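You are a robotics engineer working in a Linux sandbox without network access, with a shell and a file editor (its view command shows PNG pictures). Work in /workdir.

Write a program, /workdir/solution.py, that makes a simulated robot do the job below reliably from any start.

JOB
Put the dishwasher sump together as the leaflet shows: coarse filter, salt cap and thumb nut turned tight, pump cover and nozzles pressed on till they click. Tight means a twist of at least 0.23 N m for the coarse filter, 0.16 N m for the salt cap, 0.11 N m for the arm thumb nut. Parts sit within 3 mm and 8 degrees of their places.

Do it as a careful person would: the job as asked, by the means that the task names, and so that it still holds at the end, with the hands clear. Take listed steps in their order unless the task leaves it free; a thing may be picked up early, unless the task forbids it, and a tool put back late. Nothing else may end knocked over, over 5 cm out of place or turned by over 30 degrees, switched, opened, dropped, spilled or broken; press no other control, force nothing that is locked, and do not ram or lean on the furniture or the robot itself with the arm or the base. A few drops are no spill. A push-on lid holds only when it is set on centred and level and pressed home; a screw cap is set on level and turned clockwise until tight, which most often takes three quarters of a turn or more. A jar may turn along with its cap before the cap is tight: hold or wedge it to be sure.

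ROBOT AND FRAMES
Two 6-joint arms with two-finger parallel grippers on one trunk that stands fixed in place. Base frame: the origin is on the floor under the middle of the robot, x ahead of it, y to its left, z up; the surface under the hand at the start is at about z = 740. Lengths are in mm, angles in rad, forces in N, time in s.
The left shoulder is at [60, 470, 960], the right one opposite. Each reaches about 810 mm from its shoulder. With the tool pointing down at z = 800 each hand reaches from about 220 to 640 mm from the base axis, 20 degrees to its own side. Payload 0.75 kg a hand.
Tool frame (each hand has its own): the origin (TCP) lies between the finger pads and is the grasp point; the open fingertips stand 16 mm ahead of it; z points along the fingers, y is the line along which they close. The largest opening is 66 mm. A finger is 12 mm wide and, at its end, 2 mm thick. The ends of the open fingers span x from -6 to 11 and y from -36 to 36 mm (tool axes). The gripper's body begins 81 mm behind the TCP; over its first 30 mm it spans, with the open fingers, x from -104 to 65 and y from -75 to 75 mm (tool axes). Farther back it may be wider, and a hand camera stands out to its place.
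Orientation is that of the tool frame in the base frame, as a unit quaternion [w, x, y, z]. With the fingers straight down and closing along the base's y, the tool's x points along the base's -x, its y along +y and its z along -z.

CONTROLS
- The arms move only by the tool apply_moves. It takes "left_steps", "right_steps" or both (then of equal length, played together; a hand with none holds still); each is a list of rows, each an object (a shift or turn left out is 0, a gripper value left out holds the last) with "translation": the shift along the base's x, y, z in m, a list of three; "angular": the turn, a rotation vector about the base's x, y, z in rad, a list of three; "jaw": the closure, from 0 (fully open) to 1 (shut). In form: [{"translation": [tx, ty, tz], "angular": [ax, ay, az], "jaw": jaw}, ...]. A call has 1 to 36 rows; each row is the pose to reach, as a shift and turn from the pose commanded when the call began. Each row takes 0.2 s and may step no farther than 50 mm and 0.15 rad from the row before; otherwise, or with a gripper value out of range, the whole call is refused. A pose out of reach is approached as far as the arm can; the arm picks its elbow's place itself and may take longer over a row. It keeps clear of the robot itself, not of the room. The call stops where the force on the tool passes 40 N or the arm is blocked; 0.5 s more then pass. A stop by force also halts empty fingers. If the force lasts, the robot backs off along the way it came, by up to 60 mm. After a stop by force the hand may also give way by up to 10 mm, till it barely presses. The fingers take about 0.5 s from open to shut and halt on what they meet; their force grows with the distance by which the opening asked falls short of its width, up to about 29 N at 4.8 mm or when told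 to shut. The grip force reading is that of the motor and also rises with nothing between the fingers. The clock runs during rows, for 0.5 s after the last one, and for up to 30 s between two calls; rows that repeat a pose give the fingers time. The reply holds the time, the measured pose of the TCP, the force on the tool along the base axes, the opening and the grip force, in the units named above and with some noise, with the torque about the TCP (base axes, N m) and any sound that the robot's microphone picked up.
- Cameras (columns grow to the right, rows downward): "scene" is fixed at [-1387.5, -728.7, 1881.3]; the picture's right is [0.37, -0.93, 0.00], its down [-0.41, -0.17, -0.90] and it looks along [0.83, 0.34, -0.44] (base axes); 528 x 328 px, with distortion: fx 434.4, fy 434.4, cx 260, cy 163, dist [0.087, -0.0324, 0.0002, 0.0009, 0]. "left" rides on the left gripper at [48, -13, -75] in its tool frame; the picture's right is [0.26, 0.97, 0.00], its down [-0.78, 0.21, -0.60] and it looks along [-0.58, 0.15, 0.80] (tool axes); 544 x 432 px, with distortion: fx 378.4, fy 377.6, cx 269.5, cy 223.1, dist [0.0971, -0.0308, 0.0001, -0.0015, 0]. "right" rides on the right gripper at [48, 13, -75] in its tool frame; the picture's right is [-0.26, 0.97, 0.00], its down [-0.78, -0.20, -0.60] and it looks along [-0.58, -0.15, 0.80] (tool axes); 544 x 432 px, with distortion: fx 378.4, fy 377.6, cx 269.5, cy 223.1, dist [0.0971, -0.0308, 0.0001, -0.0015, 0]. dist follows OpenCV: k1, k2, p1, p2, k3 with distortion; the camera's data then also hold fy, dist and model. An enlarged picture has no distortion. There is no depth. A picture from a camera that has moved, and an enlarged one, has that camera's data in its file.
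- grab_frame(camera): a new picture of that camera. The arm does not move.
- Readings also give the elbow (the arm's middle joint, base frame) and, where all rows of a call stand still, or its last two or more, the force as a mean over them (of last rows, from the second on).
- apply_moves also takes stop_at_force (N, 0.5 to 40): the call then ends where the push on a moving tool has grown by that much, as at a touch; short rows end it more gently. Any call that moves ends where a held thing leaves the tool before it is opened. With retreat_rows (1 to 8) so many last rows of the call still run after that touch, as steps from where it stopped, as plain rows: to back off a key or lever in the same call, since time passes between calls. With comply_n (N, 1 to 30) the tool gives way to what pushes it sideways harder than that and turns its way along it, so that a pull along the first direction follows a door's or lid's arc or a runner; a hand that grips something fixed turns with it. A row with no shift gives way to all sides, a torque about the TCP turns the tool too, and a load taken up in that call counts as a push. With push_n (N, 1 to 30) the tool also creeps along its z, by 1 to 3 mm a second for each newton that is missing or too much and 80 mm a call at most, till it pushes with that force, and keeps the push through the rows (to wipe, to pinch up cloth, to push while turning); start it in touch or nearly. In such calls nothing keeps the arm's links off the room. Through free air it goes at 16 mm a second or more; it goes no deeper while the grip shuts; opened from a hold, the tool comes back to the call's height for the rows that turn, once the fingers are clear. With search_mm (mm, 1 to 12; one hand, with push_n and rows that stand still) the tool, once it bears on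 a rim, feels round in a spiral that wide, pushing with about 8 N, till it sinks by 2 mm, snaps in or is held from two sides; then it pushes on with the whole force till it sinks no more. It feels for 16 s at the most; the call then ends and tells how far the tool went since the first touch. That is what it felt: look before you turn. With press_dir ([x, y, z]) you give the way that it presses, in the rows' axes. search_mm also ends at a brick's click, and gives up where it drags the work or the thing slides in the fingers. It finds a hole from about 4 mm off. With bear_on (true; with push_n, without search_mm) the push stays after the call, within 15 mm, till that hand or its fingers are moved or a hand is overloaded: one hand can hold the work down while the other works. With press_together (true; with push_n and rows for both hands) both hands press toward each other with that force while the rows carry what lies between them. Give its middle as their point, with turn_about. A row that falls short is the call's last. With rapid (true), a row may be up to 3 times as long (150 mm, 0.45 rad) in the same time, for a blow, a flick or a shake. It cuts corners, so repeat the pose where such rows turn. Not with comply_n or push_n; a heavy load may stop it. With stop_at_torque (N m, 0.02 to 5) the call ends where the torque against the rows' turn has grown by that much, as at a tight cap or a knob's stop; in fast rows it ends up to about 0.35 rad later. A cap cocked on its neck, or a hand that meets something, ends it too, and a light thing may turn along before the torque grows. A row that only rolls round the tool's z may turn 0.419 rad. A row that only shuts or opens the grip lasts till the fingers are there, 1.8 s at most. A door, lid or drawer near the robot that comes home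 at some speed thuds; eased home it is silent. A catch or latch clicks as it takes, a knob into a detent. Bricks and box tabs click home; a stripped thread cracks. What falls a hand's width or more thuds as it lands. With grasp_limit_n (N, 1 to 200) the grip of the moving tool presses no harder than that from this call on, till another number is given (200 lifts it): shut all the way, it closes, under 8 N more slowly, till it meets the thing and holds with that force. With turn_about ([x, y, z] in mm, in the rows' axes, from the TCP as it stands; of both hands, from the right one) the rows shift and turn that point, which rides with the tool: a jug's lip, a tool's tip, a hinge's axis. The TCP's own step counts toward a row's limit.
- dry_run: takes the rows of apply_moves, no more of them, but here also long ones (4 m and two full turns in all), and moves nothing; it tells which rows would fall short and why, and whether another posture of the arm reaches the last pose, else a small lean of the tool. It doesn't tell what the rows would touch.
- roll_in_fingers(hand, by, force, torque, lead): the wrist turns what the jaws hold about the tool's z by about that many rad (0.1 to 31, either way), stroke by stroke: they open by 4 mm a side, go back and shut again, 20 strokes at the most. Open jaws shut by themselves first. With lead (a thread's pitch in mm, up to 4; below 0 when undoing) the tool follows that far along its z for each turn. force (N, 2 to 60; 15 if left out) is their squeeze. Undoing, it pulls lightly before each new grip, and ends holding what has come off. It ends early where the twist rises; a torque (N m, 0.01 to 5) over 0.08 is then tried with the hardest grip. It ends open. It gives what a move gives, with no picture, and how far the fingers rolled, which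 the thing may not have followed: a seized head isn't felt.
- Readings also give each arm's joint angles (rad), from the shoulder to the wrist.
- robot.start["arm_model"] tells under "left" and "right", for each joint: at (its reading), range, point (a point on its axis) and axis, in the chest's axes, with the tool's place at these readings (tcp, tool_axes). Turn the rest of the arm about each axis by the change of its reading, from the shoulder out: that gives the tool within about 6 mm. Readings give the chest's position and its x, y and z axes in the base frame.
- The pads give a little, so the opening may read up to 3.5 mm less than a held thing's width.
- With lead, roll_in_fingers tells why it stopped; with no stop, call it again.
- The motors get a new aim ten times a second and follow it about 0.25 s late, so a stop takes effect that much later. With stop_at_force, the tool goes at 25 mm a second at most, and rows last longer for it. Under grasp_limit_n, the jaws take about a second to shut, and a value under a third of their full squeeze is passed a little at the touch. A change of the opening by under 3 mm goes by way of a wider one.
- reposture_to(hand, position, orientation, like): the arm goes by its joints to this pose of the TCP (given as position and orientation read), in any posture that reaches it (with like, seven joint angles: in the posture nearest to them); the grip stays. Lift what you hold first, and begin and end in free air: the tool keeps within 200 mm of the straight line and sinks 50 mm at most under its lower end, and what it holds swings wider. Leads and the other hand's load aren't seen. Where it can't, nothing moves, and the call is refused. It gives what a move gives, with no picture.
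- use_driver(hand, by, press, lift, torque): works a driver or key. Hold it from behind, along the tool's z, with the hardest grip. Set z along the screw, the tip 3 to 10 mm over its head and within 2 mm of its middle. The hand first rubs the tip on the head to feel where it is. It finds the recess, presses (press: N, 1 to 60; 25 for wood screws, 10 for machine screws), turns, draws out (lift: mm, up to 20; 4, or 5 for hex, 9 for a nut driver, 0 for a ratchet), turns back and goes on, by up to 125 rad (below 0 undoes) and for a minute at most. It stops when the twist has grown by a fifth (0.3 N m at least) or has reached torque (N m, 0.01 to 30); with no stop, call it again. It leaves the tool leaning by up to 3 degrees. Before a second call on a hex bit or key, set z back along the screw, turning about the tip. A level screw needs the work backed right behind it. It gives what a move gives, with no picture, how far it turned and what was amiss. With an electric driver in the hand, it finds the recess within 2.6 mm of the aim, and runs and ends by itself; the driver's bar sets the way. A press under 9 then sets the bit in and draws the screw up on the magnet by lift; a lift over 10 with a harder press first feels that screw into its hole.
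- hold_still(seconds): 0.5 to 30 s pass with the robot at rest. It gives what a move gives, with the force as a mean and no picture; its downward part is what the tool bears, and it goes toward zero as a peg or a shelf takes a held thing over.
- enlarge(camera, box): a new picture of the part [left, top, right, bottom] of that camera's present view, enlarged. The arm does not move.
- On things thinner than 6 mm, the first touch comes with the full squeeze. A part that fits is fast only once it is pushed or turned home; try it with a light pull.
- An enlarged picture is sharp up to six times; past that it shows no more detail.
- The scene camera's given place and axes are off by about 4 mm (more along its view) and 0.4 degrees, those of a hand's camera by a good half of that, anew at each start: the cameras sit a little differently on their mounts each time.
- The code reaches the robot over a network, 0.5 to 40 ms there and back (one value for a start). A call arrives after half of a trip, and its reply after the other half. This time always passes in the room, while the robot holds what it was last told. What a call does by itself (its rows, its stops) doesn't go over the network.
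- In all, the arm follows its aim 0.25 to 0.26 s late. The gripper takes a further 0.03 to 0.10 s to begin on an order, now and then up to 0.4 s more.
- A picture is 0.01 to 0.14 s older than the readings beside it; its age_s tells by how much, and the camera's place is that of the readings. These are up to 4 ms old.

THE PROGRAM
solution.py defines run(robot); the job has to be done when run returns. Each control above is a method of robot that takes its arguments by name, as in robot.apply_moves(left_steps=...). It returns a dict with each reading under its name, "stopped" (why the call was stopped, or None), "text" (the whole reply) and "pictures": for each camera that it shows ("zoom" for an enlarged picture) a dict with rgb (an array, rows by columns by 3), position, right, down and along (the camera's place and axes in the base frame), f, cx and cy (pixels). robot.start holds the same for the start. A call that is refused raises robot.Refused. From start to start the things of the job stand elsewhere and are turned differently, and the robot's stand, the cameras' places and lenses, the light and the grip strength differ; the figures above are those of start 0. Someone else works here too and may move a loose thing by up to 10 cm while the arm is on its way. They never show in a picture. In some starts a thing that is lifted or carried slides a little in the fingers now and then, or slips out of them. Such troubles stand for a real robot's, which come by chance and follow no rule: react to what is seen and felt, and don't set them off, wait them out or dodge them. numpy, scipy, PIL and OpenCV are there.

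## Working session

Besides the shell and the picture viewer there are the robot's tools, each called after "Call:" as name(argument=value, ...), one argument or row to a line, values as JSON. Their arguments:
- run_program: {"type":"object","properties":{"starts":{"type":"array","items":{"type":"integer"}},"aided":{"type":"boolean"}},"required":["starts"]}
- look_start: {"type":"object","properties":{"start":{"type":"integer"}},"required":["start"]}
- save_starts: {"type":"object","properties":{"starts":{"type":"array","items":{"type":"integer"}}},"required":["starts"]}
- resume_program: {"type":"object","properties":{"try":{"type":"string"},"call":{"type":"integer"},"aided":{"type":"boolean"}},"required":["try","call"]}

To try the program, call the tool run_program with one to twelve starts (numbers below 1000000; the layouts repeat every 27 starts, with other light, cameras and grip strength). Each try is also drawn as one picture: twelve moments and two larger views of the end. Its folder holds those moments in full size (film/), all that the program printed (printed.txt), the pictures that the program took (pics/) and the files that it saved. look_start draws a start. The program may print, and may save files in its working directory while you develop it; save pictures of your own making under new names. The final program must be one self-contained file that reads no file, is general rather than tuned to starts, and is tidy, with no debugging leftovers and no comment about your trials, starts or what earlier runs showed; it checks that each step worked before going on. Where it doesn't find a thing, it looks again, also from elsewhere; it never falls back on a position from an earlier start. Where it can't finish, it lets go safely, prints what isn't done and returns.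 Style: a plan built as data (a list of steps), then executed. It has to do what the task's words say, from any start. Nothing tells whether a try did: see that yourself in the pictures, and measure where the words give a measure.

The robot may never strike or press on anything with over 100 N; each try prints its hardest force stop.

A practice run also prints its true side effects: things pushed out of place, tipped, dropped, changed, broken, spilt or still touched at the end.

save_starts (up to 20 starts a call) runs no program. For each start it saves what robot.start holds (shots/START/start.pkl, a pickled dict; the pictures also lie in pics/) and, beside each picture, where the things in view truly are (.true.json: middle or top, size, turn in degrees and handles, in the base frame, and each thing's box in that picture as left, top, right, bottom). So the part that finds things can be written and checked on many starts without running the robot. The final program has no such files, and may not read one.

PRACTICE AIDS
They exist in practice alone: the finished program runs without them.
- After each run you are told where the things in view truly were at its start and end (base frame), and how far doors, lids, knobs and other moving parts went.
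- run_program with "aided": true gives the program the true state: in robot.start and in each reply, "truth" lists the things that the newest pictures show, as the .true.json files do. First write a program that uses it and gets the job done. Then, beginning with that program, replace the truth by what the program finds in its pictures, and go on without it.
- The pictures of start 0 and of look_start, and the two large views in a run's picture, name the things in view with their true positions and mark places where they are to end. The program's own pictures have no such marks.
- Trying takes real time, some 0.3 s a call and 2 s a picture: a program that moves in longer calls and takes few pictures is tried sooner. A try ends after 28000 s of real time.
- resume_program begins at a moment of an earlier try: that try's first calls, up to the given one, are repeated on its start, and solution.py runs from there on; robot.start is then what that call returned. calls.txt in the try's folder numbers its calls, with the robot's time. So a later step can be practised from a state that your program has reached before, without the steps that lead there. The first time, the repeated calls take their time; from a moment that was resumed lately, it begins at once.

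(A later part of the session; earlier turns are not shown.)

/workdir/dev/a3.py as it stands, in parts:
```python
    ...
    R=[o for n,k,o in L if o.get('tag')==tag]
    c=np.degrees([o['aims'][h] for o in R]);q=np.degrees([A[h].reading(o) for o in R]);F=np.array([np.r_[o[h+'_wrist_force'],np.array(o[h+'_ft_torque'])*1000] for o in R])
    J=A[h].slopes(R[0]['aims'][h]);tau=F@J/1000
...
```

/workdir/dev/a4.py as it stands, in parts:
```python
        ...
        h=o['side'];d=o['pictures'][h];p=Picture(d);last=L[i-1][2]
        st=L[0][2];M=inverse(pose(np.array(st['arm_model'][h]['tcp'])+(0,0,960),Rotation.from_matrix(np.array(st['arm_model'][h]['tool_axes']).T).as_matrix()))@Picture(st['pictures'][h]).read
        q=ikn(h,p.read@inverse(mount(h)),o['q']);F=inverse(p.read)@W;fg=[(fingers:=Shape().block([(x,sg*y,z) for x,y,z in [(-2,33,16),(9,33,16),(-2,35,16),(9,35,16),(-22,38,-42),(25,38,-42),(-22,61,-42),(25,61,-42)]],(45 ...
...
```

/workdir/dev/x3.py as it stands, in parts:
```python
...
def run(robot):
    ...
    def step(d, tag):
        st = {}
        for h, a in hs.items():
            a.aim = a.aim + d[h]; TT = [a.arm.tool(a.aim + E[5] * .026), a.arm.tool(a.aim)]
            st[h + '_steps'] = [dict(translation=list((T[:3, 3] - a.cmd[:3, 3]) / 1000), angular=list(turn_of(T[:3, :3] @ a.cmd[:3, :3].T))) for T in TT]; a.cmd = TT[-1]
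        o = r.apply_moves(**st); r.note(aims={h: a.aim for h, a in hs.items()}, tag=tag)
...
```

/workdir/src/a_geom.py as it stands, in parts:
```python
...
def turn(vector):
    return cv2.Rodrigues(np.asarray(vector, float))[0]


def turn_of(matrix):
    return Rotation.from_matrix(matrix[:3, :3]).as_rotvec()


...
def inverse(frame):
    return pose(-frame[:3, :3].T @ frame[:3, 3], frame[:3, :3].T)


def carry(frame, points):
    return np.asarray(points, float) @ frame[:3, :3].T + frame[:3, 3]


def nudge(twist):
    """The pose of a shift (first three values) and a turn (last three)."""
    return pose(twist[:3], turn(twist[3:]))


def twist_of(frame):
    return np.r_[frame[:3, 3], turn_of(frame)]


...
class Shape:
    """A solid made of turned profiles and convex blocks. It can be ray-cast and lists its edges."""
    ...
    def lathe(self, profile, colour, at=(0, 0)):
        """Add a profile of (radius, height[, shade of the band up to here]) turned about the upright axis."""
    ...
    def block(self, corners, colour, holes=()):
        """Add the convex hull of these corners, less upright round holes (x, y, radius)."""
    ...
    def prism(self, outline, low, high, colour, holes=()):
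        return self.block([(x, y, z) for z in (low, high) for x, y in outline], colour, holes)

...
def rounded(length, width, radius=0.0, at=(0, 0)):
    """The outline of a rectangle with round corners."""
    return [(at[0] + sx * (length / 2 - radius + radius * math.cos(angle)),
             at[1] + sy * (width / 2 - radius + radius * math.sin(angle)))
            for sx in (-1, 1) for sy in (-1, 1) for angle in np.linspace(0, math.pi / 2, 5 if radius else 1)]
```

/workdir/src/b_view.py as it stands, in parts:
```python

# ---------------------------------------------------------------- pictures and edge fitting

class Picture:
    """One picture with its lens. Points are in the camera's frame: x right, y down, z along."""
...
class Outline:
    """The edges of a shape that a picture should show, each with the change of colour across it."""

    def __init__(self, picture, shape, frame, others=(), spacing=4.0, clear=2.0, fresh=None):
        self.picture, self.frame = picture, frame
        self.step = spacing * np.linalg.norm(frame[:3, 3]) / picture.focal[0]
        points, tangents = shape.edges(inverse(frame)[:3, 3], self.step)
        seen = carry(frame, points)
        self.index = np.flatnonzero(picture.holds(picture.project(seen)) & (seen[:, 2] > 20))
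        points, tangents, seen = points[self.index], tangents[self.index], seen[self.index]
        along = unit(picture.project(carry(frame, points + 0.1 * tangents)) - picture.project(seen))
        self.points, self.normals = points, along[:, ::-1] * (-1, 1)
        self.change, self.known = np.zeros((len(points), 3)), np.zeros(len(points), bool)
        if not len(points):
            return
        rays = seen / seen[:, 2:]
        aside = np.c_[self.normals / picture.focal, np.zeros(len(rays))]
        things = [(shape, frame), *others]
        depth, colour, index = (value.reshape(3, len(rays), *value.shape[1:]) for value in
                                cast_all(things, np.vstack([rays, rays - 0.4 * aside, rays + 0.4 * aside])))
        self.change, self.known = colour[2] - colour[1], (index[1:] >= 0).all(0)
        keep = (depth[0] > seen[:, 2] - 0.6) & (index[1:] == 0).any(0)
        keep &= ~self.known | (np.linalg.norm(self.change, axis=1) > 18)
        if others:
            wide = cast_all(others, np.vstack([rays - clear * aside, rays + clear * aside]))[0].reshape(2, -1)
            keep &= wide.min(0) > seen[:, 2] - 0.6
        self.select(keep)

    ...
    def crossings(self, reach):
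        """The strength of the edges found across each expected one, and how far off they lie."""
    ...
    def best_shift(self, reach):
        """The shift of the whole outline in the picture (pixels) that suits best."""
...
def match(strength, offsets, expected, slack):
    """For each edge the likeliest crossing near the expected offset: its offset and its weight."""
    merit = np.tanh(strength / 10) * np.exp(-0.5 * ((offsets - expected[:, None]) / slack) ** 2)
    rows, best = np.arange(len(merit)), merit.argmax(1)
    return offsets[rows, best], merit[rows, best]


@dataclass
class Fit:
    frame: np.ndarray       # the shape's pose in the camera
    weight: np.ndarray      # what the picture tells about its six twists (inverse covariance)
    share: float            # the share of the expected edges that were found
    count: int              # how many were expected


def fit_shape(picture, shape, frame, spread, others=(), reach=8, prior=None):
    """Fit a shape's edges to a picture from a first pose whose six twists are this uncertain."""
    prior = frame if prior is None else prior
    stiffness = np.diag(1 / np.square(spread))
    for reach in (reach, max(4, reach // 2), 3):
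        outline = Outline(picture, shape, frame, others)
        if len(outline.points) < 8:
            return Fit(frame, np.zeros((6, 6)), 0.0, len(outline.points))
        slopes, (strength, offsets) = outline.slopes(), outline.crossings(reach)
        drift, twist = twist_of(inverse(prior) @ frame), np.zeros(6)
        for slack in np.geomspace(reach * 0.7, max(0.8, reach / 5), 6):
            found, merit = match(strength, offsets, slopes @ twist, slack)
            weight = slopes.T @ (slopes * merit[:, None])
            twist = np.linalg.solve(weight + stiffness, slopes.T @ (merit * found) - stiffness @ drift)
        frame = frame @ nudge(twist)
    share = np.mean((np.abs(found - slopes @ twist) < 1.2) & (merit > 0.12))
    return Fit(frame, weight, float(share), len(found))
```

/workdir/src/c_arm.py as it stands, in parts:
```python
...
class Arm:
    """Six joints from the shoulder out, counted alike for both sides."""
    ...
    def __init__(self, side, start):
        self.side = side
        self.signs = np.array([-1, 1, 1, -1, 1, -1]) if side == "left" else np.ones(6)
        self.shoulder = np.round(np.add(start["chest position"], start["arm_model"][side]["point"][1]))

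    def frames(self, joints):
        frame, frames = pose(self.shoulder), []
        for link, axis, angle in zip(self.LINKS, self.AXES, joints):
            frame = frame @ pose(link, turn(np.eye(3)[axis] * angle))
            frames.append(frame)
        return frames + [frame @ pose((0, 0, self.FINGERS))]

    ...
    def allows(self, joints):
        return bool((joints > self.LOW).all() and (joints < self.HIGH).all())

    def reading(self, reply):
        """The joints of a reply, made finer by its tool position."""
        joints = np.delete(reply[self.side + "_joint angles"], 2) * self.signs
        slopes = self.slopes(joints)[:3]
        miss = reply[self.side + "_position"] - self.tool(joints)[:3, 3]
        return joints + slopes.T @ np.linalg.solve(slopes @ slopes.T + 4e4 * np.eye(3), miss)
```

View /workdir/m.png

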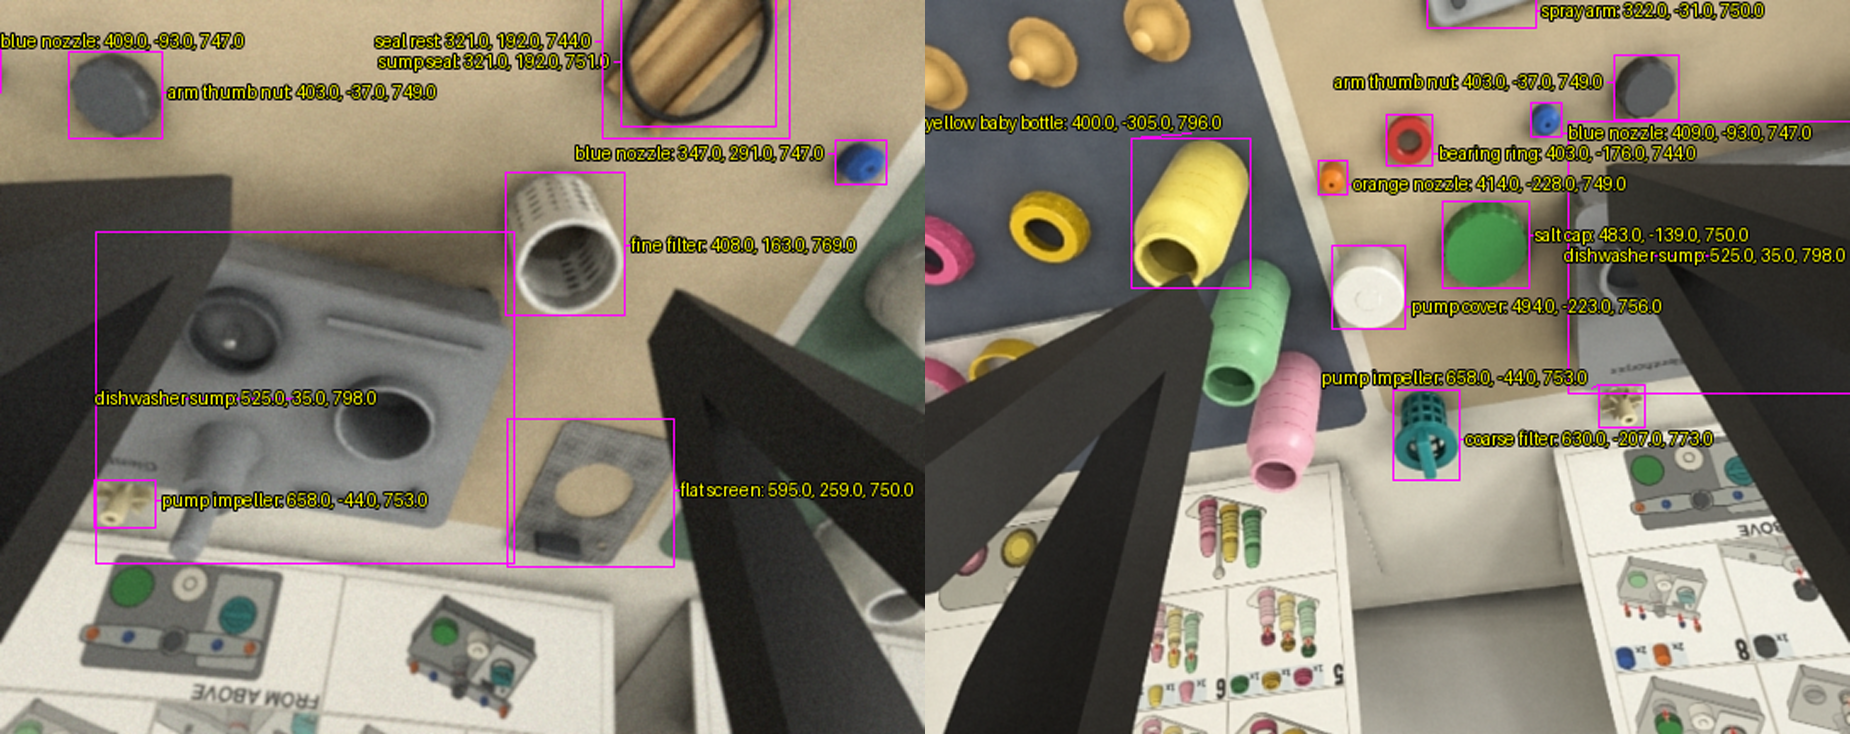

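```bash
cd /workdir && python3 - <<'E'
s=open('src/b_view.py').read()
s=s[:s.index('@dataclass\nclass Fit')]
s=s.replace(", clear=2.0, fresh=None):",", clear=2.0):")
s+='''@dataclass
class Fit:
    frame: np.ndarray       # the shape's pose in the camera
    weight: np.ndarray      # what the edges tell about its six twists (inverse covariance)
    pull: np.ndarray        # which way they would still move it (weight times twist)
    share: float            # the share of the expected edges that were found
    count: int              # how many were expected


def fit_shape(picture, shape, prior, doubt, others=(), start=None):
    """Fit a shape's edges to a picture, given its expected pose and the covariance of its six twists."""
    frame, stiffness = prior if start is None else start, np.linalg.inv(doubt)
    outline = Outline(picture, shape, frame, others)
    if len(outline.points) < 8:
        return Fit(frame, np.zeros((6, 6)), np.zeros(6), 0.0, len(outline.points))
    slopes = outline.slopes()
    blur = np.sqrt(np.quantile(((slopes @ doubt) * slopes).sum(1), 0.8))
    if blur > 3.5:
        shift = outline.best_shift(min(3 * blur, 90))
        frame = frame @ nudge(np.linalg.solve(slopes.T @ slopes + stiffness, slopes.T @ (outline.normals @ shift)))
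    for reach in (14, 8, 5, 3)[int(blur < 9) + int(blur < 2):]:
        outline = Outline(picture, shape, frame, others)
        if len(outline.points) < 8:
            return Fit(frame, np.zeros((6, 6)), np.zeros(6), 0.0, len(outline.points))
        slopes, (strength, offsets) = outline.slopes(), outline.crossings(reach)
        drift, twist = twist_of(inverse(prior) @ frame), np.zeros(6)
        for slack in np.geomspace(reach * 0.7, max(0.8, reach / 5), 6):
            found, merit = match(strength, offsets, slopes @ twist, slack)
            weight, pull = slopes.T @ (slopes * merit[:, None]), slopes.T @ (merit * found)
            twist = np.linalg.solve(weight + stiffness, pull - stiffness @ drift)
        frame = frame @ nudge(twist)
    share = np.mean((np.abs(found - slopes @ twist) < 1.2 + picture.focal[0] / 2000) & (merit > 0.12))
    return Fit(frame, weight, pull - weight @ twist, float(share), len(found))
'''
open('src/b_view.py','w').write(s)
E
cat > src/d_parts.py <<'E'

# ---------------------------------------------------------------- the things of the job (mm, from their feet)

DECK = 47.0
FILTER_NECK, SALT_NECK, PUMP_WELL, SPINDLE, PIN = (-68, -8), (86, -32), (10, -44), (10, 34), (-96, 44)
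INNER_PEG, OUTER_PEG, BLADE = 60.2, 106.3, 11.2


def sump_shape():
    grey, holes = (160, 162, 165), [(*FILTER_NECK, 23.2), (*SALT_NECK, 19.8)]
    shape = Shape().prism(rounded(240, 150, 10.2), 42.2, DECK, grey, holes)
    shape.prism(rounded(228.6, 138.8, 2), 4.6, 42.2, np.multiply(grey, 0.75), holes)
    shape.lathe([(26, DECK), (26, 57.5), (23.2, 57.5, 1.08), (23.2, 8, 0.55), (0, 8, 0.35)], grey, FILTER_NECK)
    shape.lathe([(23.8, DECK), (23.8, 62.7), (19.8, 62.7, 1.08), (19.8, 36, 0.55), (0, 36, 0.4)], grey, SALT_NECK)
    shape.lathe([(21.5, DECK), (21.5, 56.8, 0.55), (19.3, 56.8, 0.72), (19.3, DECK + 0.1, 0.35),
                 (2, DECK + 0.1, 0.8), (2, 62.4, 0.7), (0, 62.4, 1.3)], grey, PUMP_WELL)
    shape.lathe([(17.9, DECK), (13.4, 56, 0.88), (13.4, 85, 0.88), (6.9, 85, 1), (6.9, 117, 0.85), (0, 117, 1.05)],
                grey, SPINDLE)
    shape.lathe([(2.7, DECK), (2.7, 57.8), (0, 57.8, 1.1)], grey, PIN)
    for y in (-60, 60):
        shape.prism(rounded(76, 4.4, 0, (-68, y)), DECK, 51.2, grey)
    return shape


def rest_shape():
    wood = (205, 160, 100)
    shape = Shape().prism(rounded(34, 66), 0, 3, np.multiply(wood, 0.85))
    for x in (-14.1, 14.1):
        shape.prism(rounded(5.8, 66, 0, (x, 0)), 3, 9, wood)
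    return shape


def screen_shape():
    mesh, holes = (135, 135, 130), [(0, -8, 26.8), (-28, 44, 3.9)]
    shape = Shape().prism(rounded(84, 128, 8), 0, 2.2, mesh, holes)
    for x, y, radius in holes:
        shape.lathe([(radius, 2.2), (radius, 0)], mesh, (x, y))
    return shape.prism(rounded(32, 8, 0, (10, 42)), 2.2, 20, (70, 72, 75))


def spray_arm_shape():
    grey = (165, 168, 170)
    shape = Shape().lathe([(18.5, 0), (18.5, 13), (7.4, 13, 1), (7.4, 0, 0.5)], grey)
    for side in (-1, 1):
        widths = ((12, 12.4), (46, 15.5), (115.7, 11), (122, 7))
        shape.prism([(side * x, edge * y) for x, y in widths for edge in (-1, 1)], 1.2, BLADE, grey)
        for peg in (INNER_PEG, OUTER_PEG):
            shape.lathe([(3.9, BLADE), (3.9, 19), (0, 19)], (95, 96, 98), (side * peg, 0))
    return shape


def round_shape(colour, *profile):
    return Shape().lathe(profile, colour)


def nozzle_shape(colour, height):
    return round_shape(colour, (8, 0), (8, height - 4, 0.75), (4.5, height, 0.9), (1.55, height, 1), (0, height, 0.25))


def finger_shape(opening):
    shape = Shape()
    for side in (-1, 1):
        tip = [(x, side * (opening / 2 + y), 15.65) for x in (-1.64, 8.39) for y in (0, 1.8)]
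        root = [(x, side * (opening / 2 + y), -42) for x in (-21.7, 19.95) for y in (5.5, 27.1)]
        shape.block(tip + root, (45, 45, 45))
    return shape


def knuckle_shape(opening):
    shape, profile = Shape(), ((22, -34), (31, -46), (33, -56), (26, -72), (-30, -72), (-30, -45))
    for side in (-1, 1):
        shape.block([(x, side * (opening / 2 + y), z) for x, z in profile for y in (3, 27)], (45, 45, 45))
    return shape


SHAPES = {
    "sump": sump_shape(),
    "seal rest": rest_shape(),
    "seal": round_shape((40, 40, 38), *[(28.4 + round(2 * math.sin(k * math.pi / 4), 6),
                                         2 - round(2 * math.cos(k * math.pi / 4), 6), 1) for k in range(9)]),
    "impeller": round_shape((215, 200, 155), (16.6, 0), (16.6, 2.2, 0.7), (6.3, 2.2, 0.8), (6.3, 26, 0.85),
                            (2.75, 26, 1.15), (2.75, 1, 0.4)),
    "flat screen": screen_shape(),
    "pump cover": round_shape((228, 226, 218), (25.4, 0), (25.4, 28.9, 0.82), (24, 30.3, 0.92), (8.5, 30.3, 1),
                              (8.5, 32, 0.9), (0, 32, 1)),
    "fine filter": round_shape((225, 225, 215), (22.8, 0), (22.8, 58, 0.9), (19.8, 58, 1), (19.8, 2, 0.6), (0, 2, 0.3)),
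    "salt cap": round_shape((80, 165, 80), (28.2, 0), (28.2, 17.5, 0.7), (27, 19, 0.8), (0, 19, 1)),
    "bearing ring": round_shape((200, 60, 50), (13.8, 0), (13.8, 9, 0.7), (7.4, 9, 1), (7.4, 0, 0.5)),
    "coarse filter": round_shape((40, 135, 130), (18.5, 0), (18.5, 45.3, 0.6), (25.6, 45.3, 0.6), (25.6, 51.2, 0.8),
                                 (16, 51.2, 1), (16, 2, 0.5)).prism(rounded(44, 8), 51.2, 65, (40, 135, 130)),
    "spray arm": spray_arm_shape(),
    "thumb nut": round_shape((95, 96, 98), (14.8, 0), (14.8, 15, 0.55), (13.1, 17, 0.7), (0, 17, 1)),
    "blue nozzle": nozzle_shape((55, 100, 190), 15),
    "orange nozzle": nozzle_shape((250, 140, 50), 19),
}
E
cat > src/e_world.py <<'E'

# ---------------------------------------------------------------- what is known, and how well (a Kalman filter)

def adjoint(frame):
    """Turns a twist given in a frame into the same twist in that frame's parent."""
    axes = frame[:3, :3]
    return np.block([[axes, np.cross(np.eye(3), frame[:3, 3]) @ axes], [np.zeros((3, 3)), axes]])


class World:
    """The joint errors of both arms and the poses of all things, with their common covariance."""

    def __init__(self):
        self.members, self.doubt = [], np.zeros((0, 0))

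    def admit(self, member, spread):
        """Take in a member with six unknowns, and tell where they stand among all."""
        self.members.append(member)
        self.doubt = np.pad(self.doubt, (0, 6))
        slots = slice(len(self.doubt) - 6, len(self.doubt))
        self.loosen(slots, spread)
        return slots

    def loosen(self, slots, spread):
        self.doubt[slots, slots] += np.diag(np.square(spread))

    def between(self, base, thing):
        """A thing's pose in another, and how its twist depends on the unknowns."""
        (here, here_slopes), (there, there_slopes) = base.locate(), thing.locate()
        frame = inverse(here) @ there
        return frame, there_slopes - adjoint(inverse(frame)) @ here_slopes

    def learn(self, base, thing, frame, weight, pull=np.zeros(6)):
        """Take in a measure of a thing's pose in another; the weight is its inverse covariance."""
        change = np.zeros(len(self.doubt))
        for _ in range(3):
            expected, slopes = self.between(base, thing)
            gain = self.doubt @ slopes.T @ np.linalg.inv(np.eye(6) + weight @ slopes @ self.doubt @ slopes.T)
            step = gain @ (weight @ (twist_of(inverse(expected) @ frame) + slopes @ change) + pull) - change
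            for member in self.members:
                member.correct(step[member.slots])
            change += step
        self.doubt -= gain @ weight @ slopes @ self.doubt
        self.doubt = (self.doubt + self.doubt.T) / 2


class Thing:
    """Something with a pose in its parent: the room (None), a hand or another thing."""

    def __init__(self, world, name, parent, frame, spread):
        self.world, self.name, self.parent, self.frame = world, name, parent, frame
        self.shape = SHAPES.get(name)
        self.slots = world.admit(self, spread)

    def locate(self):
        if self.parent is None:
            frame, slopes = self.frame, np.zeros((6, len(self.world.doubt)))
        else:
            frame, slopes = self.parent.locate()
            frame, slopes = frame @ self.frame, adjoint(inverse(self.frame)) @ slopes
        slopes[:, self.slots] += np.eye(6)
        return frame, slopes

    def pose(self):
        return self.frame if self.parent is None else self.parent.pose() @ self.frame

    def correct(self, twist):
        self.frame = self.frame @ nudge(twist)

    def loosen(self, spread):
        self.world.loosen(self.slots, spread)

    def hand_to(self, parent):
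        """From now on it rides with another parent."""
        frame, slopes = self.world.between(parent, self)
        mapping = np.eye(len(self.world.doubt))
        mapping[self.slots] = slopes
        self.parent, self.frame, self.world.doubt = parent, frame, mapping @ self.world.doubt @ mapping.T

    def put(self, parent, frame, spread):
        """Forget where it was: it is about here."""
        self.parent, self.frame = parent, frame
        self.world.doubt[self.slots], self.world.doubt[:, self.slots] = 0, 0
        self.loosen(spread)
E
cat > src/f_hand.py <<'E'

# ---------------------------------------------------------------- one hand: moving it past the joints' friction

DOWN = np.diag([-1.0, 1.0, -1.0])
FULL_OPENING = 66.0
ROLL = np.array([0, 0, 0, 0, 0, 1.0])


def between_poses(start, end, share):
    axes = turn(share * turn_of(end[:3, :3] @ start[:3, :3].T)) @ start[:3, :3]
    return pose(start[:3, 3] + share * (end[:3, 3] - start[:3, 3]), axes)


class Hand:
    """Poses given to and by a hand are true ones; joints are as the motors read them."""

    STIFFNESS = np.array([135, 265, 227, 75, 70, 8.0]) * 1000       # N mm for a radian
    WIGGLE = 0.026

    def __init__(self, robot, world, side):
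        self.robot, self.world, self.side = robot, world, side
        self.arm = Arm(side, robot.start)
        self.errors = np.zeros(6)
        self.slots = world.admit(self, np.radians([1.2, 1.0, 1.0, 2.5, 2.0, 2.8]))
        model = robot.start["arm_model"][side]
        tool = pose(np.add(model["tcp"], robot.start["chest position"]),
                    Rotation.from_matrix(np.transpose(model["tool_axes"])).as_matrix())
        self.mount = inverse(tool) @ Picture(robot.start["pictures"][side]).read
        self.camera = Thing(world, "camera", self, self.mount, [1.6, 1.6, 2.5, 0.004, 0.004, 0.004])
        self.trims, self.opening, self.held = np.zeros((3, 6)), FULL_OPENING, None
        self.note(robot.start)
        self.aim = self.joints
        self.reset()

    def locate(self):
        tool, slopes = self.pose(), np.zeros((6, len(self.world.doubt)))
        slopes[:, self.slots] = np.kron(np.eye(2), tool[:3, :3].T) @ self.arm.slopes(self.joints + self.errors)
        return tool, slopes

    def pose(self):
        return self.arm.tool(self.joints + self.errors)

    def correct(self, change):
        self.errors = self.errors + change

    def solve(self, tool):
        return self.arm.solve(tool) - self.errors

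    def reaches(self, tool):
        return self.arm.allows(self.solve(tool))

    def note(self, reply):
        self.reply, self.joints = reply, self.arm.reading(reply)
        self.width = reply[self.side + "_width"]
        self.force = np.array(reply[self.side + "_wrist_force"])
        self.torque = np.array(reply[self.side + "_ft_torque"])

    def reset(self):
        """Give the arm an absolute aim where it stands, so that its commanded pose is known."""
        self.aim = self.joints + self.lag(self.joints, np.zeros(6, int))
        tool = self.arm.tool(self.aim)
        orientation = np.roll(Rotation.from_matrix(tool[:3, :3]).as_quat(), 1)
        self.note(self.robot.reposture_to(hand=self.side, position=tool[:3, 3].tolist(), orientation=orientation.tolist()))

    def lag(self, joints, ways):
        """How far the aim has to lead each joint that goes up (1), down (-1) or stays (0)."""
        lever = np.linalg.norm(self.arm.frames(joints)[5][:2, 3] - self.arm.shoulder[:2]) / 1000
        middle = np.array([0, -0.1 - 2.65 * lever, -0.39, 0, 0, 0])
        half = np.array([0.14, 0.26 + 1.67 * lever, 0.39, 0.04, 0.1, 0])
        return np.radians(middle + ways * half) + self.trims[ways, np.arange(6)]

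    def play(self, aims, openings=None, **options):
        """Send these joint aims as rows, with more rows where they lie far apart. Tell why it stopped, if it did."""
        rows, last = [], self.aim
        for aim, opening in zip(aims, [self.opening] * len(aims) if openings is None else openings):
            step = twist_of(inverse(self.arm.tool(last)) @ self.arm.tool(aim))
            count = int(max(np.linalg.norm(step[:3]) / 42, np.linalg.norm(step[3:]) / 0.115, *abs(aim - last) / 0.115)) + 1
            rows += [(last + (aim - last) * (k + 1) / count, opening) for k in range(count)]
            last = aim
        while rows:
            start, steps = self.arm.tool(self.aim), []
            while rows and len(steps) < 36 and (not steps or np.linalg.norm(steps[-1]["angular"]) < 2.2):
                self.aim, self.opening = rows.pop(0)
                tool = self.arm.tool(self.aim)
                steps.append({"translation": ((tool[:3, 3] - start[:3, 3]) / 1000).tolist(),
                              "angular": turn_of(tool[:3, :3] @ start[:3, :3].T).tolist(),
                              "jaw": float(np.clip(1 - self.opening / FULL_OPENING, 0, 1))})
            self.note(self.robot.apply_moves(**{self.side + "_steps": steps}, **options))
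            if self.reply["stopped"]:
                self.aim = self.joints
                return self.reply["stopped"]
        return None

    def lead(self, path, push=0.0):
        """The aims that take the joints along a path, with a push downward (N), and the ways they last go."""
        aims, ways, mark = [], np.zeros(6, int), self.joints
        for joints in path:
            moved = abs(joints - mark) > 7e-4
            ways, mark = np.where(moved, np.sign(joints - mark), ways).astype(int), np.where(moved, joints, mark)
            if not aims:
                aims.append(self.joints + self.lag(self.joints, ways))
            aims.append(joints + self.lag(joints, ways) - push * self.arm.slopes(joints)[2] / self.STIFFNESS)
        return aims, ways

    def wiggled(self, aims):
        """The robot lets its joints' aims stray until the tool's turn is half a degree off; a roll clears that."""
        aims = [*aims, aims[-1]]
        return [aim + self.WIGGLE * ROLL * ((len(aims) - k + 1) % 2) for k, aim in enumerate(aims)]

    def follow(self, path, rest=1, free=True, **options):
        """Go along a path of joints. In free air, learn from the miss at the end how large the friction is."""
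        aims, ways = self.lead(path)
        aims = self.wiggled(aims)
        stopped = self.play(aims + aims[-1:] * rest, **options)
        if free and not stopped:
            self.trims[ways, np.arange(6)] += np.clip(path[-1] - self.joints, -0.006, 0.006) * abs(ways) * (0.3, 0.6, 0.5, 0, 0, 0)
        return stopped

    def line(self, tool, step, start=None):
        start = self.pose() if start is None else start
        count = int(math.dist(start[:3, 3], tool[:3, 3]) / step) + 1
        return [self.solve(between_poses(start, tool, (k + 1) / count)) for k in range(count)]

    def glide(self, tool, step=12.0, **options):
        return self.follow(self.line(tool, step), **options)

    def settle(self, tool, point, tolerance, tries=5):
        """Bring a point of the tool to where it is at this pose. The light wrist joints make up for small misses."""
        goal = self.solve(tool)
        for _ in range(tries):
            miss = carry(tool, point) - carry(self.pose(), point)
            if np.linalg.norm(miss * (1, 1, 0.4)) < tolerance:
                return True
            heavy = np.where(abs(goal - self.joints) > np.radians([0.15, 0.15, 0.3, 99, 99, 99]), goal, self.joints)
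            frame, slopes = self.arm.tool(heavy + self.errors), self.arm.slopes(heavy + self.errors)[:, 3:]
            shifts = slopes[:3] + np.cross(slopes[3:].T, frame[:3, :3] @ point).T
            wanted = np.r_[(carry(tool, point) - carry(frame, point)) * (1, 1, 0.4), 15 * turn_of(tool[:3, :3] @ frame[:3, :3].T)]
            heavy[3:] += np.linalg.lstsq(np.vstack([shifts * [[1], [1], [0.4]], 15 * slopes[3:]]), wanted, rcond=None)[0]
            self.follow([heavy])
        return np.linalg.norm((carry(tool, point) - carry(self.pose(), point)) * (1, 1, 0.4)) < tolerance

    def grip(self, opening, rows=3, **options):
        self.play([self.aim] * rows, [opening] * rows, **options)

    def look(self, box=None):
        """A new picture from this hand, whole or enlarged; it also tells where the joints are just now."""
        if box is None:
            picture = Picture(self.robot.grab_frame(camera=self.side)["pictures"][self.side])
        else:
            picture = Picture(self.robot.enlarge(camera=self.side, box=box)["pictures"]["zoom"])
        self.joints = self.arm.solve(picture.read @ inverse(self.mount))
        return picture
E
```

```text
(no output)
```

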